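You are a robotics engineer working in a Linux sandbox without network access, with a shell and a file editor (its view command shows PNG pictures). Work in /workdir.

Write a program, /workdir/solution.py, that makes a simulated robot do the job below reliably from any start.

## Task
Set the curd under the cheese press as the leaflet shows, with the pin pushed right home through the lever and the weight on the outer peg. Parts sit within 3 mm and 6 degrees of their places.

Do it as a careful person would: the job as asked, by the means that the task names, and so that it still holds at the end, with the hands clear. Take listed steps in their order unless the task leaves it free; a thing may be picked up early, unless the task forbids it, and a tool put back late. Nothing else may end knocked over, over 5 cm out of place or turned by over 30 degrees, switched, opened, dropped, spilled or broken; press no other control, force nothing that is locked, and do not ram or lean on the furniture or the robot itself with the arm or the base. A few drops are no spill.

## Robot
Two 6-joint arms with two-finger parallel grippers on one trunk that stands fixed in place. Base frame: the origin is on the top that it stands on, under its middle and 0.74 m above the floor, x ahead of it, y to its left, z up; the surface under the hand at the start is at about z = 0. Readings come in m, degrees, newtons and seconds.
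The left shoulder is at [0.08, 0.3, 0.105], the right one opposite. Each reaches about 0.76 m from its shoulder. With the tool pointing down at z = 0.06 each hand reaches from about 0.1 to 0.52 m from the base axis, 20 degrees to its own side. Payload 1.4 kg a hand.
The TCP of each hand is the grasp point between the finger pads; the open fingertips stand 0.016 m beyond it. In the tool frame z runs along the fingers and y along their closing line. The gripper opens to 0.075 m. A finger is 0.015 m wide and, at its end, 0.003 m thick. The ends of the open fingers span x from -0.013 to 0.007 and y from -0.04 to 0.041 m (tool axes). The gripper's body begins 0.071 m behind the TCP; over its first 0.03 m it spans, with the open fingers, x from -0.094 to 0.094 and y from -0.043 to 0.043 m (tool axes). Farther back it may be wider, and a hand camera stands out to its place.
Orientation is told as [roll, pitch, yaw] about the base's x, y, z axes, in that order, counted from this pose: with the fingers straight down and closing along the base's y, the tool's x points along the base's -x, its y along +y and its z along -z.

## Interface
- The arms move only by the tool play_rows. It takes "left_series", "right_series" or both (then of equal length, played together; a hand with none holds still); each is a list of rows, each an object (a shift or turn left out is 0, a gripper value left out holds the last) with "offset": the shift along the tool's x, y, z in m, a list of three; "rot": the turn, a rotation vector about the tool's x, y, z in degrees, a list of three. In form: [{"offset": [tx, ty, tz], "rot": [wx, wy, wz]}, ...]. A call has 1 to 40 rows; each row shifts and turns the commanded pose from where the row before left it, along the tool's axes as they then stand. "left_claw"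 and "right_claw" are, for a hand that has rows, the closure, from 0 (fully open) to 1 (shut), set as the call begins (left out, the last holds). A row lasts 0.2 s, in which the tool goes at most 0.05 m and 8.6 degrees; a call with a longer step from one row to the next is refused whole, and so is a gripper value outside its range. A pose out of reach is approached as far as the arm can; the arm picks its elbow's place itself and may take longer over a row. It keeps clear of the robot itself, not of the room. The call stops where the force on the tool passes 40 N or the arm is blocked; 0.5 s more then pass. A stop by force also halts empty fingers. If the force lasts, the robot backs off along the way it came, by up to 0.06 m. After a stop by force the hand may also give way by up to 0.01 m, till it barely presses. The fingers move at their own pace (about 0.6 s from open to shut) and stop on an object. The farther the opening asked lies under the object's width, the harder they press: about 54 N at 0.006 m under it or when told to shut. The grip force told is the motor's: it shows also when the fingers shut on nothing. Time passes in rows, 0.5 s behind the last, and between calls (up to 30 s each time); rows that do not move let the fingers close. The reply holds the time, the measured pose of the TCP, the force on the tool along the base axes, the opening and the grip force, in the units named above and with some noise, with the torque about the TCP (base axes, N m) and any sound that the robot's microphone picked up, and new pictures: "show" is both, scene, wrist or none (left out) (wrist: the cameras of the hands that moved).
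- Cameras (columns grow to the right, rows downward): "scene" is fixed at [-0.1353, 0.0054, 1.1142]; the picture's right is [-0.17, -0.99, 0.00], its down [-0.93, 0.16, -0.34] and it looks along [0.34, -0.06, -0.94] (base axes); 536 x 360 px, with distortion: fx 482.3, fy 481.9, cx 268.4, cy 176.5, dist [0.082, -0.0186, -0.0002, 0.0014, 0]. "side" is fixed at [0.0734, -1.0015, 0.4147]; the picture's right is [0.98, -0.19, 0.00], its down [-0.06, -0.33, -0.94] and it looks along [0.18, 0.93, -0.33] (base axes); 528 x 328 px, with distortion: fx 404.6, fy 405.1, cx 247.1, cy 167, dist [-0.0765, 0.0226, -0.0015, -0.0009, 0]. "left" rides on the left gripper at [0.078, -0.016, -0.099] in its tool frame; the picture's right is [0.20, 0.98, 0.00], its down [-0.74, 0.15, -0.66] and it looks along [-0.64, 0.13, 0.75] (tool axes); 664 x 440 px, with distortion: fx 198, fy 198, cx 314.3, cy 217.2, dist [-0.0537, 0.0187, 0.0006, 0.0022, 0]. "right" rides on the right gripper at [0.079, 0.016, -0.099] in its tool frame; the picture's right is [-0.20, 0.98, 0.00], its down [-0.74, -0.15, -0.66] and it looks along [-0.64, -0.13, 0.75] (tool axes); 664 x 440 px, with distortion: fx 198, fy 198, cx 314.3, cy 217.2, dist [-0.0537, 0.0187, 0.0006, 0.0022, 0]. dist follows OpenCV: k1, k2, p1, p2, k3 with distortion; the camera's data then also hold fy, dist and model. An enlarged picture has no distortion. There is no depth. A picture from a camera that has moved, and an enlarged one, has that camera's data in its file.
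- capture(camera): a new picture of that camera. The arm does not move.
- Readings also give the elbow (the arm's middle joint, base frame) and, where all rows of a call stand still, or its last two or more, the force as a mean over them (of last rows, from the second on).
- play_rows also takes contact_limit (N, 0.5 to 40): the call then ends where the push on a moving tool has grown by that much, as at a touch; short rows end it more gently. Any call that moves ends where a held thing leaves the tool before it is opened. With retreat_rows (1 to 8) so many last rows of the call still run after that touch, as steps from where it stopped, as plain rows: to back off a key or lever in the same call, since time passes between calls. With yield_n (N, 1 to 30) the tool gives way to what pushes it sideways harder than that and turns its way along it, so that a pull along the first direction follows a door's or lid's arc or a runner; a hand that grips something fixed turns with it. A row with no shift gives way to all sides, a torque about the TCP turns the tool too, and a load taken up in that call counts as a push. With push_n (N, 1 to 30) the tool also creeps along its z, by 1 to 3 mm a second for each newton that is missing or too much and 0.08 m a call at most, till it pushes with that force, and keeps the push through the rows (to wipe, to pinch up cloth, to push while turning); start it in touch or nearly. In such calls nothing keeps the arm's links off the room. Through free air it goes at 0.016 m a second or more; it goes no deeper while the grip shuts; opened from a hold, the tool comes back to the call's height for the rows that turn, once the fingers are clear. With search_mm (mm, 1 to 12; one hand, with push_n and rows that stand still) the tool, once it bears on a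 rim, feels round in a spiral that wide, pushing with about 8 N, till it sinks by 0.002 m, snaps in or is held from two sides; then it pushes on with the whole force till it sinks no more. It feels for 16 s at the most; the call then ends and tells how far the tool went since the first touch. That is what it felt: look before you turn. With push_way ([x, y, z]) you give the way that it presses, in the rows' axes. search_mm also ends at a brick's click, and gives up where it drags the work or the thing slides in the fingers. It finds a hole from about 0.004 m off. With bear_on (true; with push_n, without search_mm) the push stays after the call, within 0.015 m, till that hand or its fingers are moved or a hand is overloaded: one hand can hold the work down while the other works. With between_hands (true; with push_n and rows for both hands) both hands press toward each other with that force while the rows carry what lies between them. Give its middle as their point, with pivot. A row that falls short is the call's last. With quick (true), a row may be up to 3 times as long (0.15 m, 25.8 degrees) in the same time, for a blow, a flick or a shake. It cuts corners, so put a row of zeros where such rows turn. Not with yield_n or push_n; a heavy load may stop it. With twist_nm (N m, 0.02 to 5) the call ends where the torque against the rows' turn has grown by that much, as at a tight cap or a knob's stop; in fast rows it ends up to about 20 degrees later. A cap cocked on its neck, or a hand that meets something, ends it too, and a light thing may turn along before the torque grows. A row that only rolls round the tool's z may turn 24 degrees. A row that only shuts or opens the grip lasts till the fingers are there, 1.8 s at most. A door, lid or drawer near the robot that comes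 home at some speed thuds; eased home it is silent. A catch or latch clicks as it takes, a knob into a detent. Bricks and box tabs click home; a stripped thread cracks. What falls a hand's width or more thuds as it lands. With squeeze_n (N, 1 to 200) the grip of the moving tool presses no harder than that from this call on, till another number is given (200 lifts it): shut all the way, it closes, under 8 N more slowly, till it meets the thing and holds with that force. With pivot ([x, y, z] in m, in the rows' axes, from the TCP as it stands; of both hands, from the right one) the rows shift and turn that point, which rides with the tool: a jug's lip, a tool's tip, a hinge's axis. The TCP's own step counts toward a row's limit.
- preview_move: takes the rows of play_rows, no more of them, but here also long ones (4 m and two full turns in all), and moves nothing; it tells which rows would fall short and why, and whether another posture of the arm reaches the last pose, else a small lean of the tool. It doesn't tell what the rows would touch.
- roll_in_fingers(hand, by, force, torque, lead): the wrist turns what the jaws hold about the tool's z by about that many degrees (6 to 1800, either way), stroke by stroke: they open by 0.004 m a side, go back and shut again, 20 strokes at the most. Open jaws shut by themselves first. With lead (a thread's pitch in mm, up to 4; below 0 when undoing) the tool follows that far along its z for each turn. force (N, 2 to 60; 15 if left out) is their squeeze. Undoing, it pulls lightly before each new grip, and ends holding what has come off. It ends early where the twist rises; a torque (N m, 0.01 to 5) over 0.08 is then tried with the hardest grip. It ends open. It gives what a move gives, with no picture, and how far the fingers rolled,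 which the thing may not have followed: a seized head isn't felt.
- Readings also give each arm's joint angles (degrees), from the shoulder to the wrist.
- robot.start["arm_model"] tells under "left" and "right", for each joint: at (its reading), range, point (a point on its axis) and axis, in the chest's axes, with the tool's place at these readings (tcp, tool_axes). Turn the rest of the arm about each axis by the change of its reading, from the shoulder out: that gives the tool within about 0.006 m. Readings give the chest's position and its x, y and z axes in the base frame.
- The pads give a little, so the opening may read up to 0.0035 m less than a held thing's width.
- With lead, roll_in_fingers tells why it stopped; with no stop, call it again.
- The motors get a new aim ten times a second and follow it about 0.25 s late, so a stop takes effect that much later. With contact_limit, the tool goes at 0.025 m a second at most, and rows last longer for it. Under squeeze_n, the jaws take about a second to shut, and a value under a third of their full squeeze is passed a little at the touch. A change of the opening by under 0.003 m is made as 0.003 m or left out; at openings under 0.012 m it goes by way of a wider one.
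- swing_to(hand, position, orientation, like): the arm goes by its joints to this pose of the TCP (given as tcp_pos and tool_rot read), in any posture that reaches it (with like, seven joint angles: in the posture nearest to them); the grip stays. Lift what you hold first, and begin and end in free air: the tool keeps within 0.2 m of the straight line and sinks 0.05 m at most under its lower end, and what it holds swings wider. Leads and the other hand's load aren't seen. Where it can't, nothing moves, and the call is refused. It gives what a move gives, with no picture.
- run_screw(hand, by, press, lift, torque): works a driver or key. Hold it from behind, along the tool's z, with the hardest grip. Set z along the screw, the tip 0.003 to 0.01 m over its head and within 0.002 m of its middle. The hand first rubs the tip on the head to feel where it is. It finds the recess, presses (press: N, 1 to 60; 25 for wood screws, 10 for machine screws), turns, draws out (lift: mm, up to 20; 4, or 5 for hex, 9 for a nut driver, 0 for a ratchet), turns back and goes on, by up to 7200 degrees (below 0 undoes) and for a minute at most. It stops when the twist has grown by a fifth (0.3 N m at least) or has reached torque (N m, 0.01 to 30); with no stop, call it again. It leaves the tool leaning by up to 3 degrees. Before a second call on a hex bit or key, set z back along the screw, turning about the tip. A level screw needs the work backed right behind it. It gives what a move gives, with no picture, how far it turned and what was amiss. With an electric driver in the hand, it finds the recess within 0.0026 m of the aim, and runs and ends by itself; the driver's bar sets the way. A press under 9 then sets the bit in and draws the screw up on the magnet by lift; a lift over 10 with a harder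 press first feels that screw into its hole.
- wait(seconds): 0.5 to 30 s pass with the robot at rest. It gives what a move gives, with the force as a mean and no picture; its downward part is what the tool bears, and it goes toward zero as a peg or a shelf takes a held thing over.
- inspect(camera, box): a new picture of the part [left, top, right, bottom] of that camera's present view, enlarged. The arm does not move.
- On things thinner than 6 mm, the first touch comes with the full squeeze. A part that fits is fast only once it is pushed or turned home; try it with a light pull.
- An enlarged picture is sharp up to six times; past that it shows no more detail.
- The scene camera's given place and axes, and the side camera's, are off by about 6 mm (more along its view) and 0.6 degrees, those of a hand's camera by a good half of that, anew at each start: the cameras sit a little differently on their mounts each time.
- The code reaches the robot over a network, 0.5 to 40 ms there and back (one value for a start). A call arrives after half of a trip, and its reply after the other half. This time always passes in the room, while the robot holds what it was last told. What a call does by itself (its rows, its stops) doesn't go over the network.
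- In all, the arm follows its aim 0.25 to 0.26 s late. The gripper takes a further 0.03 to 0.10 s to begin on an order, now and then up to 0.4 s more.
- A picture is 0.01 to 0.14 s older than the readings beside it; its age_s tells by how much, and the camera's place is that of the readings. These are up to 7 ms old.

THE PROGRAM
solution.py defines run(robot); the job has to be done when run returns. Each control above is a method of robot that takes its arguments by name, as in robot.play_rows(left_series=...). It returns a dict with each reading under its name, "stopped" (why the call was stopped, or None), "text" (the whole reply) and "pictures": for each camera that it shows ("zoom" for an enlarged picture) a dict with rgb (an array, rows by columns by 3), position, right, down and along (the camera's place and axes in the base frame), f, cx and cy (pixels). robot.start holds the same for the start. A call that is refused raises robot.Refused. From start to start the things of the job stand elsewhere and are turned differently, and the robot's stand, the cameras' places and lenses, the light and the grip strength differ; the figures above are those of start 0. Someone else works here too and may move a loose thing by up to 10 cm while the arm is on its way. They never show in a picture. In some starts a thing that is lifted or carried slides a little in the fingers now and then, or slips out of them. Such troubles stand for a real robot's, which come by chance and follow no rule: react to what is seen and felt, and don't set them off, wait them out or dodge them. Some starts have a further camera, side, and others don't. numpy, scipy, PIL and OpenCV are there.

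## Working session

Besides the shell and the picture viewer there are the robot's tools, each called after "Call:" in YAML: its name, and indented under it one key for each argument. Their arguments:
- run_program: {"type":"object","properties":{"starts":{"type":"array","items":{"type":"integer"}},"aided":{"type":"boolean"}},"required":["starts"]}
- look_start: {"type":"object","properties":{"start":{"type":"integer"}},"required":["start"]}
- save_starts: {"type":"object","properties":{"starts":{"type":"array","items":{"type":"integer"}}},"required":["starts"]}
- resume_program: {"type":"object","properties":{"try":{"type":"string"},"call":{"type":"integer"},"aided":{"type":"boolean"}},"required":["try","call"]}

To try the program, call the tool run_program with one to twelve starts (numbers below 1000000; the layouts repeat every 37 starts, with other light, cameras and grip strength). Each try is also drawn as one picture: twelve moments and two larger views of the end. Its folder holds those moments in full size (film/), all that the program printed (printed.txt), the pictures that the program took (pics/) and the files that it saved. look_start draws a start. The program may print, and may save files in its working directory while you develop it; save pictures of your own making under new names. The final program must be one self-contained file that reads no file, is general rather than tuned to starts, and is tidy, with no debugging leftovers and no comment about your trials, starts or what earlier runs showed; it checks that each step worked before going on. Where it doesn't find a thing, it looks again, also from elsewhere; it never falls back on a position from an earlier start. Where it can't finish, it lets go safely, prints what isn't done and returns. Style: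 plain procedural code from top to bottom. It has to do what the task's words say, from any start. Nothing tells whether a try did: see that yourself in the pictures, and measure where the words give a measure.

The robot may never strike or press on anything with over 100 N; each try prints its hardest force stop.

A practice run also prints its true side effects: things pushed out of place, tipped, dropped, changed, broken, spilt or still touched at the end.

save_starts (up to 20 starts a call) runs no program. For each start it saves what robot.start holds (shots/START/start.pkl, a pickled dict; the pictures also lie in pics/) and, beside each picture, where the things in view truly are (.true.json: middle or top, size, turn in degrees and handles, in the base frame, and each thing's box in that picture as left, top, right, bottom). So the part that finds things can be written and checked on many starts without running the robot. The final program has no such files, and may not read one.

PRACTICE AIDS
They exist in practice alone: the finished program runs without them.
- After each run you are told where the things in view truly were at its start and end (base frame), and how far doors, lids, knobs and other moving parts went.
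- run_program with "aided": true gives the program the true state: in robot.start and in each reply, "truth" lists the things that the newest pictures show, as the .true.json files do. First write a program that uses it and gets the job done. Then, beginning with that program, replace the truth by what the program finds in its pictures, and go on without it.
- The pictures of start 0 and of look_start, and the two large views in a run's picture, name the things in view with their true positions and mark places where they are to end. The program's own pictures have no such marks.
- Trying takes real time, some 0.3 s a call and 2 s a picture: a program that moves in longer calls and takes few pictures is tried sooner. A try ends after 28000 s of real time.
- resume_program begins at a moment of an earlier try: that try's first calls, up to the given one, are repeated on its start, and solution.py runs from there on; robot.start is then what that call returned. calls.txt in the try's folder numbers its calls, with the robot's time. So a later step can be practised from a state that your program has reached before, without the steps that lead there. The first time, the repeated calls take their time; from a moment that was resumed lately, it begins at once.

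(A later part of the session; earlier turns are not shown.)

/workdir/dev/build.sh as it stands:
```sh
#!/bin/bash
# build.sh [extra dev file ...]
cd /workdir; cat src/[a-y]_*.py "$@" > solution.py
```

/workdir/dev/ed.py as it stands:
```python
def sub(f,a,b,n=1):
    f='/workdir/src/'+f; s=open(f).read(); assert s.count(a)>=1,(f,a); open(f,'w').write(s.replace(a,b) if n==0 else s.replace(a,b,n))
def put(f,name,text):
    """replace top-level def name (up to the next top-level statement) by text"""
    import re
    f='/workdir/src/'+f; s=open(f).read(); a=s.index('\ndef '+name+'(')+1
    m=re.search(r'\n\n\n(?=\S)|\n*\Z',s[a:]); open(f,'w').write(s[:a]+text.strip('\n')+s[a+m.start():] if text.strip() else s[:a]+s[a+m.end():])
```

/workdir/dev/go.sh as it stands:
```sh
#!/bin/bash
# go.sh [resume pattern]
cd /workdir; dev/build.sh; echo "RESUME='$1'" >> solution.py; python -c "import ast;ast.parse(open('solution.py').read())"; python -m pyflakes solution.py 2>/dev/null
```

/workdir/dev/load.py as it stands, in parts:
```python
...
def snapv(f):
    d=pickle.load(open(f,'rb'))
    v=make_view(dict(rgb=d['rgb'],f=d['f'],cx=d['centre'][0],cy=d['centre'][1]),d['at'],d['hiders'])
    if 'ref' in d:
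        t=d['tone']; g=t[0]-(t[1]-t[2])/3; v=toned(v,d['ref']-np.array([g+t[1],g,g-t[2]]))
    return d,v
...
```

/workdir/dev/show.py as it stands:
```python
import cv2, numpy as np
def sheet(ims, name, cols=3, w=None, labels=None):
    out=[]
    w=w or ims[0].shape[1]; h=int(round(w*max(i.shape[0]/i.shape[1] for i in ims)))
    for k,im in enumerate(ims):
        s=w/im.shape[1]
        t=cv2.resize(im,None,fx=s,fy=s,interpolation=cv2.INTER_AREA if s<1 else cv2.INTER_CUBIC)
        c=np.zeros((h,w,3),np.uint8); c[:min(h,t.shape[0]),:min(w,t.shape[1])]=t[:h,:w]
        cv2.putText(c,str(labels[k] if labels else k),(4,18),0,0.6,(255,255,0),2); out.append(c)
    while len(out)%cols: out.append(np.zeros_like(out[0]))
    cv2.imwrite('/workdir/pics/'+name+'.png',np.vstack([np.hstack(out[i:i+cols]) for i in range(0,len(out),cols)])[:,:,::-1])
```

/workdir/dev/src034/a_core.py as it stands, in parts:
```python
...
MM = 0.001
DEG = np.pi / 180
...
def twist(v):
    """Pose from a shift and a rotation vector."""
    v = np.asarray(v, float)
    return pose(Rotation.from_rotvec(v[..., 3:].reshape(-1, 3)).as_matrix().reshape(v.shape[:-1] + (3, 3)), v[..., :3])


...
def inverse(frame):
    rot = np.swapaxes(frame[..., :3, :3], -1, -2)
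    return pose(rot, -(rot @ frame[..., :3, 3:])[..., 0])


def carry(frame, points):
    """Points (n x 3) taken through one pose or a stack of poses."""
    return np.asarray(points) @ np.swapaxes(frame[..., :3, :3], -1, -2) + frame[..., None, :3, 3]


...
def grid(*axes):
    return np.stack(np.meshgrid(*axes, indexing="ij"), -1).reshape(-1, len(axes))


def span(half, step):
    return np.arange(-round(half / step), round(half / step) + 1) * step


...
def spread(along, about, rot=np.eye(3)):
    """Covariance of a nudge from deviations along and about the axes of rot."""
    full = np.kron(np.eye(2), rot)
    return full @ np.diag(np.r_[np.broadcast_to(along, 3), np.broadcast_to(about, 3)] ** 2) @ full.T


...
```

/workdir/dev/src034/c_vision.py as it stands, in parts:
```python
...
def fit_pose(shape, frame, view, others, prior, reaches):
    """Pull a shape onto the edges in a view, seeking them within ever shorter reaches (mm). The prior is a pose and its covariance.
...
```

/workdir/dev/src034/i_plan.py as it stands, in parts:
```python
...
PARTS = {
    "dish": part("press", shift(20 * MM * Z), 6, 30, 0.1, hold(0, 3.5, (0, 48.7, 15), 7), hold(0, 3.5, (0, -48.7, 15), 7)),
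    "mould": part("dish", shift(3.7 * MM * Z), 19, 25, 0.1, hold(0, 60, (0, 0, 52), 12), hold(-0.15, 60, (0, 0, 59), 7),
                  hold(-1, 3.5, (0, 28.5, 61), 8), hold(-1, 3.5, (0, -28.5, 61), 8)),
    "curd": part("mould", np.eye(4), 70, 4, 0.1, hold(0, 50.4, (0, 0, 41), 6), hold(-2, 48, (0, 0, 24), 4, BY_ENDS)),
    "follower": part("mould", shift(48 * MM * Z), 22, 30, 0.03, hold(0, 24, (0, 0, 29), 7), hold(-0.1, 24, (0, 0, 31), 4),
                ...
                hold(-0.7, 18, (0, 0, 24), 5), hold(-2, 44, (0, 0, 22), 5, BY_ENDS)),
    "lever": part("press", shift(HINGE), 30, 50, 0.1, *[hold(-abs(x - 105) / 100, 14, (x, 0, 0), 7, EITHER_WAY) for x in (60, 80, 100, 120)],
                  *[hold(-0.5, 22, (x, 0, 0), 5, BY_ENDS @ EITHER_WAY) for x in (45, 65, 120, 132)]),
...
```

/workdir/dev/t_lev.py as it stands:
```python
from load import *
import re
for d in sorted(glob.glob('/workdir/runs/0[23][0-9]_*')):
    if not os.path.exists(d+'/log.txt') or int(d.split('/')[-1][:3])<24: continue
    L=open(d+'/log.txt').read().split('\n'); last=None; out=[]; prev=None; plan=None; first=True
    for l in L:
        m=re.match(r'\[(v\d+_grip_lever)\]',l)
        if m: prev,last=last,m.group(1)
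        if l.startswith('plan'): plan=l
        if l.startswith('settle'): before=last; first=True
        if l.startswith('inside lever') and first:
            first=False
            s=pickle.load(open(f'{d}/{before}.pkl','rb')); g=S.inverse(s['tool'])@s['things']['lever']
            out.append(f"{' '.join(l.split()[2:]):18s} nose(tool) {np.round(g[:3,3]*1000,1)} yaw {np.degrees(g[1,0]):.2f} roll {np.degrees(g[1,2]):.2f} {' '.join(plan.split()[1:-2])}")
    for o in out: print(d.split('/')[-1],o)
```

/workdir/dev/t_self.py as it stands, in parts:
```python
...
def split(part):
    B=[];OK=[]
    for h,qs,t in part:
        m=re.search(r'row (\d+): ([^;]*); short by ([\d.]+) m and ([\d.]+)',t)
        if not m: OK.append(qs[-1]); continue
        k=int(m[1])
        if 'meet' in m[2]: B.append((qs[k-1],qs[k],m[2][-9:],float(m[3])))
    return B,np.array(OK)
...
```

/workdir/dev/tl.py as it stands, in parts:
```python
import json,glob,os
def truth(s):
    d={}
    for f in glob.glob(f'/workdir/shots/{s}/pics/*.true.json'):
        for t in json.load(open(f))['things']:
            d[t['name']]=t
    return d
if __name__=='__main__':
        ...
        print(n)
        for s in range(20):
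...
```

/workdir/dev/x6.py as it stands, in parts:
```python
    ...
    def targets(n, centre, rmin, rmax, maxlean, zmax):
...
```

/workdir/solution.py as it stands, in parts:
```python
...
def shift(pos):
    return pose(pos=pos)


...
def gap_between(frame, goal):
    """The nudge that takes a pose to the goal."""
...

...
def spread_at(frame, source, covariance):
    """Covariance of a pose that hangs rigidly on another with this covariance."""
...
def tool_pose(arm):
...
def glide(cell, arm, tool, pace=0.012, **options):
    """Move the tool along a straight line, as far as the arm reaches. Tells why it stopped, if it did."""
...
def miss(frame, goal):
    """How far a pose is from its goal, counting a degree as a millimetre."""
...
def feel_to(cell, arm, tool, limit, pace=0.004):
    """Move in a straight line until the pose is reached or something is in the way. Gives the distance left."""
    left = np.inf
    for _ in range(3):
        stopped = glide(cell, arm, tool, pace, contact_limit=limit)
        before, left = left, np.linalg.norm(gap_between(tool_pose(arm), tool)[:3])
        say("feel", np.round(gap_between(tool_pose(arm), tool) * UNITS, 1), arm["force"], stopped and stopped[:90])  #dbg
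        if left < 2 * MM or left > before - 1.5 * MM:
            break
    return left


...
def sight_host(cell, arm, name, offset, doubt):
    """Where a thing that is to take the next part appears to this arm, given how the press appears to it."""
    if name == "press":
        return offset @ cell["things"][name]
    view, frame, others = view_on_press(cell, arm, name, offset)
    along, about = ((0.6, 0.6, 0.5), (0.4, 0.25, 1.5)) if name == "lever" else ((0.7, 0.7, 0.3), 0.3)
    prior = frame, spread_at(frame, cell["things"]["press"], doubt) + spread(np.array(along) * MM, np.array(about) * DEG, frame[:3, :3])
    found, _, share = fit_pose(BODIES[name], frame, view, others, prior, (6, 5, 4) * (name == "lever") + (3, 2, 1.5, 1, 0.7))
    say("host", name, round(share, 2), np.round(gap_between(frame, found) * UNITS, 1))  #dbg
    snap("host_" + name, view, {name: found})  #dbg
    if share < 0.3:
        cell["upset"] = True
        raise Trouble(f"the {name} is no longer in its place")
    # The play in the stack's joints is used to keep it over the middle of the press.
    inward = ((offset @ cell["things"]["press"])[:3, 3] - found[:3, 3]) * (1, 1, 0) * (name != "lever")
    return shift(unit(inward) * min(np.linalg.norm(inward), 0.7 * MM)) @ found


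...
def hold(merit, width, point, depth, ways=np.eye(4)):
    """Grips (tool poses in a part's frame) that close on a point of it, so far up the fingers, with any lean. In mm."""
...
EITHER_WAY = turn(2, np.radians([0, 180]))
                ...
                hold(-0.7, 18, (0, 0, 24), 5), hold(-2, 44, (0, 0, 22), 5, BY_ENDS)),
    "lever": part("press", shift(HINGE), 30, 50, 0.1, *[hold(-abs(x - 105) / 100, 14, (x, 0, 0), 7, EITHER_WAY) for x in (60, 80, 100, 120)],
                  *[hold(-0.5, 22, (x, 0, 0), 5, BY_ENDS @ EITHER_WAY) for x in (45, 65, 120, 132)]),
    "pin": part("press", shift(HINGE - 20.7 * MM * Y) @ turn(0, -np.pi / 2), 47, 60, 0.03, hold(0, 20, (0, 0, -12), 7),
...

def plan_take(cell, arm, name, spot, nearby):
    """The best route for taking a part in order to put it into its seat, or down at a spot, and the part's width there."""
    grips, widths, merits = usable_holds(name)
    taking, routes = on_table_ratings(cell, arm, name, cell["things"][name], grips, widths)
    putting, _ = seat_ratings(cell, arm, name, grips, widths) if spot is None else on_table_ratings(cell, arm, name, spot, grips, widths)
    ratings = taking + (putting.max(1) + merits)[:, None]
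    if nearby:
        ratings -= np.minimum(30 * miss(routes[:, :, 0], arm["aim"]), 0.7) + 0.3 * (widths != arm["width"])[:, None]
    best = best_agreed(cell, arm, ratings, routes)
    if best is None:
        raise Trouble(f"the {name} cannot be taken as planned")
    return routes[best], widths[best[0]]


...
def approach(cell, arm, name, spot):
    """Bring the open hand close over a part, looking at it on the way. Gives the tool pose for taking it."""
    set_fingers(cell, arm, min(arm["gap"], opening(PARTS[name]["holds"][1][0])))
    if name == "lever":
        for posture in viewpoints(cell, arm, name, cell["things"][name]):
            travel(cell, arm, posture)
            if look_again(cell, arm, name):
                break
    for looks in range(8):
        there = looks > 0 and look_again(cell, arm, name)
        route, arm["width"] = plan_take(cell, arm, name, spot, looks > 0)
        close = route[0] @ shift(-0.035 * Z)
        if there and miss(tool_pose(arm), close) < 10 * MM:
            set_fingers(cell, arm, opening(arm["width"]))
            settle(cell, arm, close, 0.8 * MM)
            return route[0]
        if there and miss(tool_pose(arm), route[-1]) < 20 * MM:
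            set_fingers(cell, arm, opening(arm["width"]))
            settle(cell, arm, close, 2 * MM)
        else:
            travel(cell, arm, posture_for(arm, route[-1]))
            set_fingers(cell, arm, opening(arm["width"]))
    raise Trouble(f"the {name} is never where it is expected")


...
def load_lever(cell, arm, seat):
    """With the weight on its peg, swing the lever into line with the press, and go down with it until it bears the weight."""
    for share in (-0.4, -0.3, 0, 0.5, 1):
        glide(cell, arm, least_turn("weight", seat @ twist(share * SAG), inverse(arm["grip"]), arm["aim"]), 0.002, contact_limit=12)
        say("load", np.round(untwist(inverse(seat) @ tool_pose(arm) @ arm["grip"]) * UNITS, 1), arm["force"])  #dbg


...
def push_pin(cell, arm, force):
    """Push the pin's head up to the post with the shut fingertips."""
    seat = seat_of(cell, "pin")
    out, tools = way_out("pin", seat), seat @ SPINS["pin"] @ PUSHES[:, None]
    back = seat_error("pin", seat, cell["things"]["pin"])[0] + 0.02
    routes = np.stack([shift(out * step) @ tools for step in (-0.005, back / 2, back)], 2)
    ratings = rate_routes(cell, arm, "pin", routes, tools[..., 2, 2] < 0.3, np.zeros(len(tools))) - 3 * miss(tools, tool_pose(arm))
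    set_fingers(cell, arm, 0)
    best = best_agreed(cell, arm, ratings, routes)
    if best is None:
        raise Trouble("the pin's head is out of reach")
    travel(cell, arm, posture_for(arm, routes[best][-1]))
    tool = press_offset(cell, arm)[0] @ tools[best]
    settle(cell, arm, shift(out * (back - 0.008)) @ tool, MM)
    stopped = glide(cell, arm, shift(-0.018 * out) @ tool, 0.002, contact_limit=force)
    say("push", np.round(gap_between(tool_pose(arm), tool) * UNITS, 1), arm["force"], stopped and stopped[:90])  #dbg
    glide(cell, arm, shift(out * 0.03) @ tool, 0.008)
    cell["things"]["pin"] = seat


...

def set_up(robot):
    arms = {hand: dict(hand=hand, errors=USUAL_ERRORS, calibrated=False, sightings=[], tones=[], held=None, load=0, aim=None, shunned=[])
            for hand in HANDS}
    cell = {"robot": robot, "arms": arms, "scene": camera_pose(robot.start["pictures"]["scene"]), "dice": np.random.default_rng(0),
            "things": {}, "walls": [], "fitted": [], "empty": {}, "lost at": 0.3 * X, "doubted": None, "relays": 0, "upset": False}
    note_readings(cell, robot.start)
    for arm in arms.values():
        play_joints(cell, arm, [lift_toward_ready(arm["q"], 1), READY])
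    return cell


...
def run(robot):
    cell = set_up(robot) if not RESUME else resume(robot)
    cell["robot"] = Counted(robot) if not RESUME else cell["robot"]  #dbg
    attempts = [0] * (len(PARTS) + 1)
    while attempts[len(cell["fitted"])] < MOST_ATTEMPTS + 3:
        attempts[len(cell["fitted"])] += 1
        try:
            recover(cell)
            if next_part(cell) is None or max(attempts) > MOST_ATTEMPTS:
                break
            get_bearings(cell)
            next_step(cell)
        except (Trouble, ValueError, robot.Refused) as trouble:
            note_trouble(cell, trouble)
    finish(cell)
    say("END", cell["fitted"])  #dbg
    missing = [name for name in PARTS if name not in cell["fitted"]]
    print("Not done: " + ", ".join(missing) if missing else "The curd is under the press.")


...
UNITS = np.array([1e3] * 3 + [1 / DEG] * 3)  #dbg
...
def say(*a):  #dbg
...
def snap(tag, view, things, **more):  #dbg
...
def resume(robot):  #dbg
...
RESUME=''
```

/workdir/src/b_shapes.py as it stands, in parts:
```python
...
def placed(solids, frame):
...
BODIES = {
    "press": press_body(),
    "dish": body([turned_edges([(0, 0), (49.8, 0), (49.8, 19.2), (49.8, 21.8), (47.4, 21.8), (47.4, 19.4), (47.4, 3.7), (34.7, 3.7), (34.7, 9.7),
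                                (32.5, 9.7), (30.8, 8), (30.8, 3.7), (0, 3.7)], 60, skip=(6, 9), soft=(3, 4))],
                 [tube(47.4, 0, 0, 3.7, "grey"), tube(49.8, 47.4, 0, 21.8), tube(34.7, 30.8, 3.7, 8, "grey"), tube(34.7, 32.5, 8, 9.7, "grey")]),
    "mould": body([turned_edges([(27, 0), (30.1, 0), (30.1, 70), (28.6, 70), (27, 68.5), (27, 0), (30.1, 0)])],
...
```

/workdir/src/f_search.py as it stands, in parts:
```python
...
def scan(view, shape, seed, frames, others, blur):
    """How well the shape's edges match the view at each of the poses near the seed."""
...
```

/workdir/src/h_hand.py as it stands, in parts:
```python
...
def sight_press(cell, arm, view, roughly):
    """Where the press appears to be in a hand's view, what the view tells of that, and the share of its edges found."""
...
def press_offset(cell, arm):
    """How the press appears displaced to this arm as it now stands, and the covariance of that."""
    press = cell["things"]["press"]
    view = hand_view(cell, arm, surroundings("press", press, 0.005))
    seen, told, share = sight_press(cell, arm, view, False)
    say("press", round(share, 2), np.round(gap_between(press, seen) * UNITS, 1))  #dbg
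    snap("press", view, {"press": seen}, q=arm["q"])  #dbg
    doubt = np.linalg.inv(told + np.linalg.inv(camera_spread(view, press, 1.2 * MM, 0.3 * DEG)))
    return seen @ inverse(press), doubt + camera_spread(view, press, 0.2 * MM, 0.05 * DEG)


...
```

```bash
cd /workdir/dev; sed -i 's/^import re/import re, os/; s/S\.inverse/inverse/' t_lev.py; python t_lev.py | sed 's/_start/_/' | cut -c1-150
```

```text
024_14 [0.6 3.8 0.7]      nose(tool) [-101.2    1.2   38.9] yaw 0.04 roll -0.12 right -0.28 0 [ 48. 24. 67. 81. -12. -37.]
024_3 [2.2 3.2 0.5]      nose(tool) [-95.7   0.3  43.2] yaw -0.22 roll -0.65 right 2.32 0 [ 55. 28. 61. 72. -11. -33.]
024_4 [1.8 3.8 0.5]      nose(tool) [-98.8   0.4  43.8] yaw 0.13 roll 0.59 right 2.4 0 [ 38. 4. 92. 71. -15. -52.]
024_5 [-0.7 4.3 0.5]     nose(tool) [-101.5   -0.5   26.8] yaw 0.45 roll -0.07 right 2.17 0 [ 44. 7. 87. 74. -7. -43.]
024_7 [1.2 4.3 0.6]      nose(tool) [-96.1   0.3  43.3] yaw 0.21 roll 0.62 right 2.39 0 [ 38. 4. 92. 71. -15. -47.]
024_9 [13.6 2.4 5.8]     nose(tool) [-116.3    1.3   46.9] yaw -0.14 roll 0.07 right 2.61 0 [ 61. 17. 77. 66. -9. -26.]
024_9 [4.5 3.9 1.2]      nose(tool) [-119.7    0.6   36.9] yaw 0.14 roll 0.22 right 2.61 0 [ 61. 17. 77. 66. -9. -26.]
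024_9 [14.5 0.2 6.7]     nose(tool) [-119.5    0.8   37. ] yaw 0.07 roll 0.16 right 2.61 0 [ 61. 17. 77. 66. -9. -26.]
024_9 [11.8 2.9 6.1]     nose(tool) [-121.9    0.5   26. ] yaw 0.22 roll 0.26 right 2.61 0 [ 61. 17. 77. 66. -9. -26.]
024_9 [2.3 2.8 0.6]      nose(tool) [-76.1   0.5  36.4] yaw 0.02 roll -0.34 right 2.45 0 [ 64. 24. 67. 66. -8. -24.]
025_0 [1.7 3.9 0.5]      nose(tool) [-82.6   0.4  22.5] yaw -0.21 roll -0.10 right 1.63 0 [ 56. 15. 79. 79. -6. -35.]
025_10 [2.2 3.2 0.3]      nose(tool) [-117.     0.5   47.3] yaw 0.01 roll 0.01 right 2.29 0 [ 57. 20. 73. 73. -12. -32.]
025_13 [3.1 3. 0.6]       nose(tool) [-116.     0.8   45.5] yaw -0.12 roll 0.34 right 2.27 0 [ 47. 17. 77. 73. -14. -41.]
025_16 [2.5 3.7 0.7]      nose(tool) [-112.     1.9   56.6] yaw -0.53 roll 0.38 right 2.44 0 [ 55. 24. 66. 71. -9. -37.]
025_17 [3.7 2.8 1. ]      nose(tool) [-118.2    1.7   45.5] yaw -0.31 roll 0.42 right 2.2 0 [ 47. 18. 76. 74. -13. -42.]
025_19 [-1.7 5.2 0.3]     nose(tool) [-107.4    0.5   65. ] yaw 0.12 roll 0.04 right 2.84 0 [ 50. 14. 83. 56. -22. -34.]
025_2 [1.5 3.3 0.3]      nose(tool) [-102.5   -0.4   27.3] yaw 0.23 roll -0.28 right 1.84 0 [ 42. 10. 85. 79. -7. -47.]
025_38 [2.5 2.6 0.5]      nose(tool) [-98.2  -0.6  46.5] yaw 0.48 roll -0.52 right 2.45 0 [ 50. 17. 75. 71. -13. -37.]
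025_42 [0.6 4.5 0.3]      nose(tool) [-100.6   -0.4   26.2] yaw 0.31 roll -0.16 right 2.17 0 [ 45. 7. 87. 74. -6. -43.]
025_43 [3.1 4.2 0.6]      nose(tool) [-104.4    0.1   29. ] yaw 0.04 roll -0.59 right 1.9 0 [ 50. 16. 75. 78. -5. -39.]
025_8 [2.7 3.3 0.7]      nose(tool) [-91.7  -0.2  49.2] yaw 0.33 roll -0.18 right 2.59 0 [ 50. 17. 76. 68. -15. -37.]
025_9 [2.6 2.8 0.3]      nose(tool) [-116.3    0.4   47. ] yaw 0.16 roll 0.04 right 2.61 0 [ 61. 17. 77. 66. -9. -27.]
026_0 [1.3 2.9 0.5]      nose(tool) [-82.7   0.2  22.8] yaw -0.09 roll 0.22 right 1.69 0 [ 56. 15. 79. 79. -6. -35.]
032_37 [0.1 4.1 0.4]      nose(tool) [-82.1   0.3  22.6] yaw 0.01 roll -0.16 right 1.88 0 [ 56. 14. 79. 79. -6. -35.]
032_39 [2.1 3.6 0.6]      nose(tool) [-100.7   -0.4   27.1] yaw 0.32 roll 0.20 right 1.85 0 [ 42. 10. 85. 79. -8. -47.]
032_40 [3.2 3.5 0.9]      nose(tool) [-97.1   0.3  43.5] yaw -0.13 roll 0.00 right 2.31 0 [ 55. 28. 61. 72. -12. -33.]
032_44 [2.7 3.5 0.9]      nose(tool) [-100.7    0.3   24.8] yaw -0.03 roll -0.29 right 2.02 0 [ 43. 9. 86. 76. -6. -44.]
032_45 [2.8 3.3 1. ]      nose(tool) [-97.2   0.7  43.8] yaw -0.02 roll -0.70 right 2.53 0 [ 50. 17. 76. 69. -14. -37.]
032_46 [12.2 2.6 6. ]     nose(tool) [-117.     1.5   46.2] yaw -0.26 roll 0.18 right 2.61 0 [ 61. 17. 77. 66. -9. -27.]
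032_46 [-3.2 3.9 2. ]     nose(tool) [-120.7    1.3   34.8] yaw -0.19 roll 0.35 right 2.61 0 [ 61. 17. 77. 66. -9. -27.]
032_47 [-8.5 3.7 3.7]     nose(tool) [-116.5    1.4   46.5] yaw -0.32 roll -0.03 right 2.32 0 [ 57. 20. 74. 73. -12. -32.]
032_48 [1.9 3.9 0.6]      nose(tool) [-80.8  -0.3  20. ] yaw 0.32 roll -0.22 right 1.34 0 [ 45. 13. 82. 78. -8. -47.]
032_49 [2.9 3.6 0.8]      nose(tool) [-116.1    0.7   47.7] yaw -0.18 roll 0.03 right 2.04 0 [ 33. 4. 92. 76. -17. -53.]
032_50 [2.5 4.1 0.8]      nose(tool) [-117.     1.5   44.9] yaw -0.24 roll 0.14 right 2.21 0 [ 47. 18. 76. 74. -13. -41.]
032_51 [0.4 3.7 0.5]      nose(tool) [ 67.8   0.  -32.1] yaw -0.11 roll -0.20 left 2.67 0 [-44. 4. 93. 57. 21. 41.]
033_41 [2.4 3.8 0.6]      nose(tool) [-95.9   0.   46.3] yaw 0.18 roll 0.16 right 2.39 0 [ 39. 3. 92. 71. -15. -52.]
033_52 [2.1 3.3 0.7]      nose(tool) [117.7   0.3   6.1] yaw -0.11 roll -0.27 left -0.8 0 [-14. -6. 102. 82. -1. 79.]
033_53 [11.5 2.9 5.2]     nose(tool) [-116.     1.1   52.5] yaw -0.16 roll -0.34 right 2.45 0 [ 55. 24. 66. 71. -9. -37.]
033_53 [6. 6.4 2.9]       nose(tool) [-119.9    0.4   42.1] yaw 0.13 roll -0.12 right 2.45 0 [ 55. 24. 66. 71. -9. -37.]
033_53 [13.2 3.2 5.1]     nose(tool) [-122.1    0.9   34.4] yaw -0.04 roll 0.07 right 2.45 0 [ 55. 24. 66. 71. -9. -37.]
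033_53 [1. 3.8 0.5]       nose(tool) [-59.3  -0.   31.4] yaw 0.28 roll -0.48 right 1.77 0 [ 60. 39. 42. 78. -8. -33.]
033_54 [3.7 2.9 1. ]      nose(tool) [-116.9    0.3   48.5] yaw 0.47 roll -0.81 right 2.29 0 [ 47. 17. 77. 73. -13. -42.]
033_55 [2.3 3.3 0.7]      nose(tool) [90.6 -1.9 47.1] yaw 0.46 roll 1.82 right 1.55 0 [ -1. -6. 109. 78. -24. 91.]
033_56 [-0.4 4.5 0.2]     nose(tool) [-107.3    0.1   68.3] yaw 0.30 roll -0.41 right 2.83 0 [ 50. 13. 83. 57. -22. -35.]
033_75 [2.7 2.9 0.8]      nose(tool) [-96.5   0.3  43.1] yaw 0.24 roll 0.58 right 2.52 0 [ 50. 17. 75. 70. -15. -37.]
033_76 [0.7 3.8 0.4]      nose(tool) [-101.4   -1.    27.5] yaw 0.50 roll -0.31 right 1.88 0 [ 42. 10. 85. 78. -7. -46.]
033_77 [4.2 4.8 2.8]      nose(tool) [-95.1   0.6  44.9] yaw 0.12 roll 0.44 right 2.34 0 [ 55. 28. 61. 72. -13. -33.]
033_77 [1.7 3.6 0.5]      nose(tool) [-95.9   0.4  41.6] yaw 0.17 roll 0.42 right 2.34 0 [ 55. 28. 61. 72. -13. -33.]
033_78 [4.1 3.7 1. ]      nose(tool) [-95.8  -0.2  42.4] yaw 0.12 roll 0.13 right 2.47 0 [ 39. 3. 93. 70. -15. -51.]
033_79 [1.4 3. 0.5]       nose(tool) [-100.8    0.3   24.9] yaw -0.01 roll -0.17 right 2.22 0 [ 45. 7. 88. 73. -6. -43.]
033_80 [2.4 3.6 0.7]      nose(tool) [-101.8   -0.5   25.1] yaw 0.27 roll 0.39 right 2.01 0 [ 49. 16. 77. 76. -6. -39.]
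035_81 [0.4 4.1 0.3]      nose(tool) [-117.8    0.8   45.2] yaw 0.00 roll 0.70 right 2.31 0 [ 35. 2. 94. 72. -15. -50.]
035_84 [3.1 3. 0.7]       nose(tool) [-117.     0.6   48.3] yaw 0.07 roll 0.24 right 2.29 0 [ 57. 20. 73. 73. -12. -32.]
035_87 [ 3.2 18.2 9. ]    nose(tool) [111.3  -0.6 -11.1] yaw 0.07 roll 57.30 left 2.33 0 [-83. 14. 143. -70. -69. 86.]
035_87 [5.7 5.9 2.5]      nose(tool) [118.5  -2.  -19.2] yaw 1.34 roll 57.28 left 2.35 0 [-83. 12. 146. -70. -62. 87.]
035_87 [6.7 5.5 2.5]      nose(tool) [118.7  -0.6 -17.2] yaw 0.78 roll 57.29 left 2.35 0 [-83. 12. 146. -70. -62. 87.]
035_87 [5.2 6.1 2.4]      nose(tool) [118.6   1.  -14.4] yaw 0.04 roll 57.29 left 2.35 0 [-83. 12. 146. -70. -62. 87.]
035_87 [5.6 7.5 3.3]      nose(tool) [119.7   1.8 -11.4] yaw -0.03 roll 57.29 left 2.35 0 [-83. 12. 146. -70. -62. 87.]
035_87 [5.2 4.6 1.7]      nose(tool) [120.    3.1  -9. ] yaw -0.70 roll 57.29 left 2.35 0 [-83. 12. 146. -70. -62. 87.]
035_88 [1.1 3.7 0.5]      nose(tool) [-96.1  -0.3  43.9] yaw 0.22 roll -0.27 right 2.11 0 [ 47. 21. 72. 76. -15. -38.]
036_86 [2.7 3.1 0.8]      nose(tool) [-118.4    1.5   47.1] yaw -0.41 roll -0.15 right 2.05 0 [ 33. 4. 93. 76. -17. -53.]
036_89 [2.4 3.3 0.3]      nose(tool) [-119.3   -2.6  -20.6] yaw 0.69 roll -0.21 left -0.67 0 [ 15. -5. 105. 82. 12. -72.]
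036_90 [14.1 3.6 6.7]     nose(tool) [-116.3    1.7   50.6] yaw -0.51 roll 0.28 right 2.56 0 [ 55. 23. 68. 69. -10. -37.]
036_90 [13.2 3.8 6. ]     nose(tool) [-120.8    2.    37.4] yaw -0.59 roll 0.34 right 2.56 0 [ 55. 23. 68. 69. -10. -37.]
036_90 [2.6 3.4 0.6]      nose(tool) [-116.5    1.8   48. ] yaw -0.54 roll 0.03 right 1.67 0 [ 55. 25. 64. 72. -8. -37.]
036_91 [13.3 3.4 6.2]     nose(tool) [-118.     1.8   45.9] yaw -0.29 roll -0.32 right 2.26 0 [ 47. 17. 77. 73. -12. -41.]
036_91 [12.7 4.1 5.8]     nose(tool) [-121.6    1.2   33.8] yaw 0.01 roll 0.18 right 2.26 0 [ 47. 17. 77. 73. -12. -41.]
036_91 [12.7 3.5 5.1]     nose(tool) [-124.     1.1   21.1] yaw 0.06 roll 0.31 right 2.26 0 [ 47. 17. 77. 73. -12. -41.]
036_91 [0.9 4.1 0.3]      nose(tool) [-77.9   0.5  37.2] yaw 0.08 roll -0.57 right 2.21 0 [ 51. 23. 68. 74. -12. -38.]
```

```bash
cd /workdir/dev; cat > t_host.py <<'E'
from load import *
for f in sorted(glob.glob('/workdir/runs/03[2-6]_*/v*_host_lever.pkl')):
    d,v=snapv(f); fr=d['things']['lever']; press=fr@inverse(PARTS['lever']['seat']); others=placed(BODIES['press']['solids'],press)
    sh=BODIES['lever']
    s0=fit_pose(sh,fr,v,others,(fr,spread(0.01*MM,0.01*DEG)),(1,0.7))[2]
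    out=[]
    for dy,dz in ((0,0),(0.8,2.5),(-0.5,-2.5)):
        frame=fr@twist(np.r_[0,0,0,0,dy*DEG,dz*DEG])
        frames=frame@twist(np.pad(grid(span(2,0.25),span(4,0.25))*DEG,((0,0),(4,0))))
        frame=frames[scan(v,sh,frame,frames,others,1.5*MM).argmax()]
        prior=frame,spread(np.array((0.8,0.8,0.7))*MM,np.array((0.4,0.4,1.0))*DEG,frame[:3,:3])
        found,_,share=fit_pose(sh,frame,v,others,prior,(3,2,1.5,1,0.7))
        peg=lambda T:carry(T,[(0.21,0,0.03)])[0]
        out.append(f"{share:.2f} {np.round((peg(found)-peg(fr))*1000,1)}")
    print(f.split('/')[-2],f.split('/')[-1][:4],round(s0,2),*out,sep=' | ')
E
python t_host.py
```

```text
032_start37 | v103 | 0.62 | 0.64 [-0.3 -0.1  0.3] | 0.62 [ 0.6  0.  -0.6] | 0.62 [ 0.4  0.  -0.4]
032_start39 | v108 | 0.65 | 0.65 [ 0.7 -0.2 -0.7] | 0.68 [-0.2  0.   0.2] | 0.68 [-0.4  0.   0.4]
032_start40 | v103 | 0.59 | 0.40 [ 1.7 -0.  -2.3] | 0.50 [ 0.8 -0.1 -0.8] | 0.57 [ 0.4 -0.1 -0.4]
032_start44 | v111 | 0.69 | 0.70 [-1.2  0.2  1.2] | 0.72 [-0.7  0.2  0.6] | 0.70 [-1.2  0.2  1.2]
032_start45 | v106 | 0.62 | 0.60 [ 0.1 -0.  -0.1] | 0.60 [-0.1 -0.1  0.1] | 0.60 [ 0.1 -0.  -0.1]
032_start46 | v101 | 0.61 | 0.64 [ 0.3  0.1 -0.4] | 0.63 [ 0.3  0.1 -0.4] | 0.64 [ 0.3  0.1 -0.4]
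032_start47 | v100 | 0.63 | 0.64 [ 0.1  0.1 -0.2] | 0.63 [-0.2 -0.1  0.2] | 0.64 [ 0.1  0.1 -0.2]
032_start48 | v105 | 0.67 | 0.65 [ 1.2 -0.3 -1.2] | 0.64 [ 0.3 -0.1 -0.3] | 0.65 [ 1.2 -0.3 -1.2]
032_start49 | v108 | 0.62 | 0.65 [-0.3 -0.1  0.3] | 0.62 [ 0.2 -0.1 -0.1] | 0.64 [-0.1 -0.1  0.2]
032_start50 | v112 | 0.63 | 0.64 [-0.1 -0.1  0.1] | 0.64 [ 0.3  0.1 -0.3] | 0.65 [ 0.2  0.1 -0.2]
032_start51 | v109 | 0.68 | 0.66 [-0.9 -0.1  1. ] | 0.70 [ 0.2  0.  -0.3] | 0.70 [ 0.2 -0.  -0.2]
033_start41 | v102 | 0.71 | 0.69 [-0.2  0.   0.2] | 0.69 [-0.2  0.   0.2] | 0.69 [-0.2  0.   0.2]
033_start52 | v112 | 0.57 | 0.63 [-0.3  0.5  0.2] | 0.63 [-0.4  0.5  0.4] | 0.63 [-0.4  0.5  0.4]
033_start53 | v138 | 0.6 | 0.61 [ 0.6 -0.1 -0.9] | 0.61 [ 0.7 -0.1 -1. ] | 0.61 [ 0.6 -0.1 -0.9]
033_start54 | v124 | 0.62 | 0.62 [ 0.2  0.  -0.3] | 0.62 [ 0.3  0.1 -0.4] | 0.62 [ 0.2  0.  -0.3]
033_start55 | v117 | 0.68 | 0.70 [-0.6  0.6  0.6] | 0.70 [-2.   0.8  2. ] | 0.69 [-0.6  0.6  0.6]
033_start56 | v098 | 0.63 | 0.63 [ 0.   0.  -0.1] | 0.63 [-0.1 -0.1  0.2] | 0.63 [ 0.  -0.  -0.1]
033_start75 | v101 | 0.63 | 0.63 [ 0.1 -0.  -0. ] | 0.63 [ 0.7  0.2 -0.7] | 0.64 [ 0.5  0.1 -0.5]
033_start76 | v103 | 0.6 | 0.59 [ 1.3 -0.6 -1.3] | 0.60 [ 1.6 -0.5 -1.7] | 0.60 [ 0.3 -0.6 -0.4]
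033_start77 | v104 | 0.65 | 0.63 [ 0.3 -0.2 -0.3] | 0.64 [ 0.3 -0.4 -0.4] | 0.63 [ 0.2 -0.2 -0.2]
033_start78 | v101 | 0.64 | 0.67 [ 0.3 -0.  -0.4] | 0.66 [-0.3  0.1  0.2] | 0.67 [ 0.3 -0.  -0.4]
033_start79 | v096 | 0.58 | 0.65 [ 0.8 -0.3 -0.8] | 0.66 [ 1.  -0.3 -1. ] | 0.65 [ 0.8 -0.3 -0.8]
033_start80 | v113 | 0.62 | 0.66 [ 0.5 -0.2 -0.5] | 0.68 [ 0.8 -0.1 -0.8] | 0.66 [ 0.5 -0.2 -0.5]
035_start81 | v141 | 0.74 | 0.74 [ 0.  0. -0.] | 0.74 [ 0.  0. -0.] | 0.74 [ 0.  0. -0.]
035_start84 | v181 | 0.81 | 0.81 [ 0.1  0.  -0. ] | 0.81 [ 0.1  0.1 -0. ] | 0.81 [ 0.2  0.1 -0. ]
035_start88 | v153 | 0.65 | 0.66 [ 0.2  0.  -0.2] | 0.68 [ 0.6  0.1 -0.6] | 0.67 [ 0.5  0.1 -0.5]
036_start86 | v116 | 0.64 | 0.64 [ 0.3 -0.  -0.4] | 0.65 [ 0.8 -0.1 -0.8] | 0.65 [ 0.3 -0.  -0.4]
036_start89 | v142 | 0.65 | 0.69 [ 1.6 -0.6 -1.7] | 0.68 [ 1.4 -0.5 -1.5] | 0.69 [ 1.5 -0.6 -1.7]
036_start90 | v167 | 0.35 | 0.73 [-9.8  0.6  0.1] | 0.79 [-9.  -0.  -0.1] | 0.74 [-9.2  0.1 -0. ]
036_start90 | v171 | 0.25 | 0.73 [-6.8 -0.9 -3.5] | 0.72 [-6.8 -0.9 -3.5] | 0.73 [-6.7 -0.9 -3.5]
036_start90 | v182 | 0.21 | 0.58 [-7.7 -0.2 -2.5] | 0.57 [-7.6 -0.1 -2.5] | 0.58 [-7.7 -0.2 -2.5]
036_start90 | v191 | 0.4 | 0.69 [-1.6 -0.1 -1.4] | 0.60 [-3.2  0.1  0.1] | 0.61 [-3.6  0.2  0.4]
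036_start91 | v168 | 0.65 | 0.68 [ 0.3  0.1 -0.3] | 0.66 [-0.1 -0.1  0.2] | 0.68 [ 0.3  0.1 -0.3]
```

```bash
cd /workdir/dev; cp -r ../src src036; python - <<'E'
from ed import *
sub('h_hand', '''    prior = frame, spread_at(frame, cell["things"]["press"], doubt) + spread(np.array(along) * MM, np.array(about) * DEG, frame[:3, :3])
    found, _, share = fit_pose(BODIES[name], frame, view, others, prior, (6, 5, 4) * (name == "lever") + (3, 2, 1.5, 1, 0.7))
''', '''    doubt = spread_at(frame, cell["things"]["press"], doubt) + spread(np.array(along) * MM, np.array(about) * DEG, frame[:3, :3])
    shape, reaches = BODIES[name], (3, 2, 1.5, 1, 0.7)
    found, _, share = fit_pose(shape, frame, view, others, (frame, doubt), (6, 5, 4) * (name == "lever") + reaches)
    if name == "lever":  # it may have swung in the fork
        frames = frame @ twist(np.pad(grid(span(2, 0.25), span(4, 0.25)) * DEG, ((0, 0), (4, 0))))
        start = frames[scan(view, shape, frame, frames, others, 1.5 * MM).argmax()]
        rival, _, rival_share = fit_pose(shape, start, view, others, (start, doubt), reaches)
        say("  swung", round(share, 2), round(rival_share, 2), np.round(gap_between(frame, rival) * UNITS, 1))  #dbg
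        if rival_share > share + 0.1:
            found, share = rival, rival_share
''')
sub('i_plan', '''*[hold(-abs(x - 105) / 100, 14, (x, 0, 0), 7, EITHER_WAY) for x in (60, 80, 100, 120)],''',
 '''
                  *[hold(merit, 14, (x, 0, 0), 7, EITHER_WAY) for x, merit in ((60, -0.45), (80, -0.2), (100, 0), (120, -0.8))],''')
sub('i_plan', '30, 50, 0.1, \n', '30, 50, 0.1,\n')
sub('i_plan', '''def plan_take(cell, arm, name, spot, nearby):
    """The best route for taking a part in order to put it into its seat, or down at a spot, and the part's width there."""''',
'''def plan_take(cell, arm, name, spot, looks):
    """The best route for taking a part in order to put it into its seat, or down at a spot, and the part's width there.

    With each look at the part, it keeps more to the route that it has.
    """''')
sub('i_plan', '''    if nearby:
        ratings -= np.minimum(30 * miss(routes[:, :, 0], arm["aim"]), 0.7)''', '''    if looks:
        ratings -= np.minimum(30 * looks * miss(routes[:, :, 0], arm["aim"]), 0.7)''')
sub('j_steps', 'plan_take(cell, arm, name, spot, looks > 0)', 'plan_take(cell, arm, name, spot, looks)')
sub('j_steps', '''    stopped = glide(cell, arm, shift(-0.018 * out) @ tool, 0.002, contact_limit=force)
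    say("push", np.round(gap_between(tool_pose(arm), tool) * UNITS, 1), arm["force"], stopped and stopped[:90])  #dbg''',
'''    glide(cell, arm, shift(-0.018 * out) @ tool, 0.002, contact_limit=force)
    say("push", np.round(gap_between(tool_pose(arm), tool) * UNITS, 1), arm["force"])  #dbg''')
sub('e_motion', '''        stopped = glide(cell, arm, tool, pace, contact_limit=limit)''', '''        glide(cell, arm, tool, pace, contact_limit=limit)''')
sub('e_motion', ''', arm["force"], stopped and stopped[:90])  #dbg''', ''', arm["force"])  #dbg''')
sub('j_steps', '''    cell = set_up(robot) if not RESUME else resume(robot)
''', '''    if RESUME: cell = resume(robot)  #dbg
    else: \\\\#dbg
    cell = set_up(robot)
''') if 0 else None
E
cat > final.sh <<'E'
#!/bin/bash
# the tidy build
cd /workdir; python - <<'P'
import glob,re
t=''.join(open(f).read() for f in sorted(glob.glob('src/[a-x]_*.py')))
t=''.join(l for l in t.splitlines(True) if not l.rstrip().endswith('#dbg'))
t=t.replace('set_up(robot) if not RESUME else resume(robot)','set_up(robot)')
t=re.sub(r'\n{4,}','\n\n\n',t).rstrip()+'\n'
open('solution.py','w').write(t)
P
python -m pyflakes solution.py; wc solution.py; grep -n "dbg\|RESUME\|say(\|snap(\|UNITS\|open(\|pickle" solution.py
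E
chmod +x final.sh; ./final.sh; cd ..; python - <<'E'
import ast,re,collections
t=open('solution.py').read(); tree=ast.parse(t)
names=collections.Counter(n.id for n in ast.walk(tree) if isinstance(n,ast.Name) and isinstance(n.ctx,ast.Load))
for n in tree.body:
    if isinstance(n,ast.FunctionDef) and not names[n.name]: print('unused def',n.name)
    if isinstance(n,ast.Assign):
        for x in ast.walk(n.targets[0]):
            if isinstance(x,ast.Name) and not names[x.id]: print('unused',x.id)
for f in ast.walk(tree):
    if isinstance(f,ast.FunctionDef):
        st={n.id for n in ast.walk(f) if isinstance(n,ast.Name) and isinstance(n.ctx,ast.Store)}|{a.arg for a in f.args.args}
        ld={n.id for n in ast.walk(f) if isinstance(n,ast.Name) and isinstance(n.ctx,ast.Load)}
        if st-ld-{'_'}: print(f.name,st-ld-{'_'})
print(max(len(l) for l in t.splitlines()), sum(len(l)>140 for l in t.splitlines()))
import builtins
top={n.name for n in tree.body if isinstance(n,(ast.FunctionDef,ast.ClassDef))}|{x.id for n in tree.body if isinstance(n,ast.Assign) for x in ast.walk(n) if isinstance(x,ast.Name) and isinstance(x.ctx,ast.Store)}|{a.asname or a.name for n in tree.body if isinstance(n,(ast.Import,ast.ImportFrom)) for a in n.names}
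for f in tree.body:
    if isinstance(f,ast.FunctionDef):
        loc={n.id for n in ast.walk(f) if isinstance(n,ast.Name) and isinstance(n.ctx,ast.Store)}|{n.arg for n in ast.walk(f) if isinstance(n,ast.arg)}|{n.name for n in ast.walk(f) if isinstance(n,(ast.FunctionDef,ast.ExceptHandler))}
        und={n.id for n in ast.walk(f) if isinstance(n,ast.Name) and isinstance(n.ctx,ast.Load)}-loc-top-set(dir(builtins))
        if und: print('undefined',f.name,und)
        if loc&top-{f.name}: print('shadow',f.name,loc&top-{f.name})
E
dev/go.sh
```

```text
  2148  14440 109445 solution.py
unused def run
feel_to {'stopped'}
press_offset {'share'}
push_pin {'stopped'}
155 16
shadow link_frames {'hand'}
shadow solve_joints {'pitch', 'side', 'hand'}
shadow read_tool {'hand'}
shadow placed {'solid'}
shadow ray_depth {'solid', 'side', 'miss'}
shadow distance_to {'solid'}
shadow skin_points {'solid'}
shadow edge {'side'}
shadow turned_edges {'side'}
shadow body {'solid'}
shadow mouth_edges {'side'}
shadow press_body {'side', 'x', 'y'}
shadow lever_body {'x'}
shadow leaflet_body {'z', 'x'}
shadow finger_section {'z'}
shadow finger_hulls {'z', 'side', 'x', 'y'}
shadow finger_balls {'z', 'x'}
shadow in_sight {'solid'}
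shadow outline {'side'}
shadow nearest_edges {'merit'}
shadow gravity_torques {'hand'}
shadow gripper_solids {'solid', 'side'}
shadow middle_of {'name'}
shadow thing_solids {'solid', 'name'}
shadow obstacles {'solid'}
shadow ball_clearance {'solid'}
shadow load_balls {'name'}
shadow note_readings {'hand'}
shadow lying {'name'}
shadow colour_match {'solid'}
shadow depths_over {'solid'}
shadow perches {'name'}
shadow candidates {'name'}
shadow merit {'name'}
shadow overlaps {'solid', 'name'}
shadow search {'name'}
shadow search_any_way {'z', 'name'}
shadow refit {'name'}
shadow robot_solids {'solid'}
shadow tidy_pose {'name'}
shadow find_press {'solid'}
shadow find_things {'name'}
shadow survey {'name'}
shadow surroundings {'name'}
shadow visible_others {'name'}
shadow viewpoints {'name'}
shadow search_near {'name'}
shadow look_again {'name'}
shadow look_around {'solid', 'name'}
shadow measure_grip {'name'}
shadow view_on_press {'name'}
shadow sight_host {'name'}
shadow sight_placed {'name'}
shadow hold {'merit'}
shadow seat_of {'name'}
shadow way_out {'name'}
shadow backed_out {'name'}
shadow seat_error {'tilt', 'name'}
shadow rate_routes {'name'}
shadow on_table_ratings {'name'}
shadow held_back {'name'}
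shadow seat_ratings {'name'}
shadow usable_holds {'name'}
shadow plan_take {'name'}
shadow free_spots {'solid', 'name'}
shadow steady_lies {'name'}
shadow side_lies {'name'}
shadow choose_move {'name'}
shadow approach {'name'}
shadow take {'name'}
shadow least_turn {'name'}
shadow carry_to_spot {'name'}
shadow carry_to_seat {'name'}
shadow slide_in {'tilt', 'name'}
shadow put_in {'name'}
shadow is_seated {'tilt', 'name'}
shadow review {'name'}
shadow pin_in_hole {'tilt'}
shadow clear_for_lever {'name'}
shadow next_part {'name'}
shadow next_step {'name'}
shadow recover {'name'}
shadow set_up {'hand'}
shadow run {'name'}Traceback (most recent call last):
  File "<stdin>", line 2, in <module>
  File "/workdir/dev/ed.py", line 2, in sub
    f='/workdir/src/'+f; s=open(f).read(); assert s.count(a)>=1,(f,a); open(f,'w').write(s.replace(a,b) if n==0 else s.replace(a,b,n))
                           ~~~~^^^
FileNotFoundError: [Errno 2] No such file or directory: '/workdir/src/h_hand'
python3.13: No module named pyflakes
```

```bash
cd /workdir/dev; python - <<'E'
from ed import *
sub('h_hand.py', '''    prior = frame, spread_at(frame, cell["things"]["press"], doubt) + spread(np.array(along) * MM, np.array(about) * DEG, frame[:3, :3])
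    found, _, share = fit_pose(BODIES[name], frame, view, others, prior, (6, 5, 4) * (name == "lever") + (3, 2, 1.5, 1, 0.7))
''', '''    doubt = spread_at(frame, cell["things"]["press"], doubt) + spread(np.array(along) * MM, np.array(about) * DEG, frame[:3, :3])
    shape, reaches = BODIES[name], (3, 2, 1.5, 1, 0.7)
    found, _, share = fit_pose(shape, frame, view, others, (frame, doubt), (6, 5, 4) * (name == "lever") + reaches)
    if name == "lever":  # it may have swung in the fork
        frames = frame @ twist(np.pad(grid(span(2, 0.25), span(4, 0.25)) * DEG, ((0, 0), (4, 0))))
        start = frames[scan(view, shape, frame, frames, others, 1.5 * MM).argmax()]
        rival, _, rival_share = fit_pose(shape, start, view, others, (start, doubt), reaches)
        say("  swung", round(share, 2), round(rival_share, 2), np.round(gap_between(frame, rival) * UNITS, 1))  #dbg
        if rival_share > share + 0.1:
            found, share = rival, rival_share
''')
sub('h_hand.py', '''    seen, told, share = sight_press(cell, arm, view, False)
    say("press", round(share, 2), ''', '''    seen, told, _ = sight_press(cell, arm, view, False)
    say("press", round(_, 2), ''')
sub('i_plan.py', '''0.1, *[hold(-abs(x - 105) / 100, 14, (x, 0, 0), 7, EITHER_WAY) for x in (60, 80, 100, 120)],''',
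 '''0.1,
                  *[hold(worth, 14, (x, 0, 0), 7, EITHER_WAY) for x, worth in ((60, -0.45), (80, -0.2), (100, 0), (120, -0.8))],''')
sub('i_plan.py', '''def plan_take(cell, arm, name, spot, nearby):
    """The best route for taking a part in order to put it into its seat, or down at a spot, and the part's width there."""''',
'''def plan_take(cell, arm, name, spot, looks):
    """The best route for taking a part in order to put it into its seat, or down at a spot, and the part's width there.

    With each look at the part, it keeps more to the route that it has.
    """''')
sub('i_plan.py', '''    if nearby:
        ratings -= np.minimum(30 * miss(routes[:, :, 0], arm["aim"]), 0.7)''', '''    if looks:
        ratings -= np.minimum(30 * looks * miss(routes[:, :, 0], arm["aim"]), 0.7)''')
sub('j_steps.py', 'plan_take(cell, arm, name, spot, looks > 0)', 'plan_take(cell, arm, name, spot, looks)')
sub('j_steps.py', '''    stopped = glide(cell, arm, shift(-0.018 * out) @ tool, 0.002, contact_limit=force)
    say("push", np.round(gap_between(tool_pose(arm), tool) * UNITS, 1), arm["force"], stopped and stopped[:90])  #dbg''',
'''    glide(cell, arm, shift(-0.018 * out) @ tool, 0.002, contact_limit=force)
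    say("push", np.round(gap_between(tool_pose(arm), tool) * UNITS, 1), arm["force"])  #dbg''')
sub('e_motion.py', '''        stopped = glide(cell, arm, tool, pace, contact_limit=limit)''', '''        glide(cell, arm, tool, pace, contact_limit=limit)''')
sub('e_motion.py', ''', arm["force"], stopped and stopped[:90])  #dbg''', ''', arm["force"])  #dbg''')
E
sed -i 's/python -m pyflakes solution.py; //' final.sh; ./final.sh; awk 'length>140{print FILENAME":"FNR": "length}' ../solution.py | head -20; ./go.sh; tail -3 ../solution.py | cut -c1-100
```

```text
  2159  14516 109998 solution.py
../solution.py:296: 143
../solution.py:340: 141
../solution.py:352: 145
../solution.py:354: 145
../solution.py:359: 149
../solution.py:360: 142
../solution.py:361: 150
../solution.py:365: 150
../solution.py:371: 155
../solution.py:372: 144
../solution.py:387: 143
../solution.py:979: 146
../solution.py:1134: 141
../solution.py:1155: 142
../solution.py:1687: 152
    cell["robot"] = Counted(robot, cell.pop("n")); cell["robot"].start = cell.pop("start"); note_rea
    cell.setdefault("doubted", None); return cell  #dbg
RESUME=''
```

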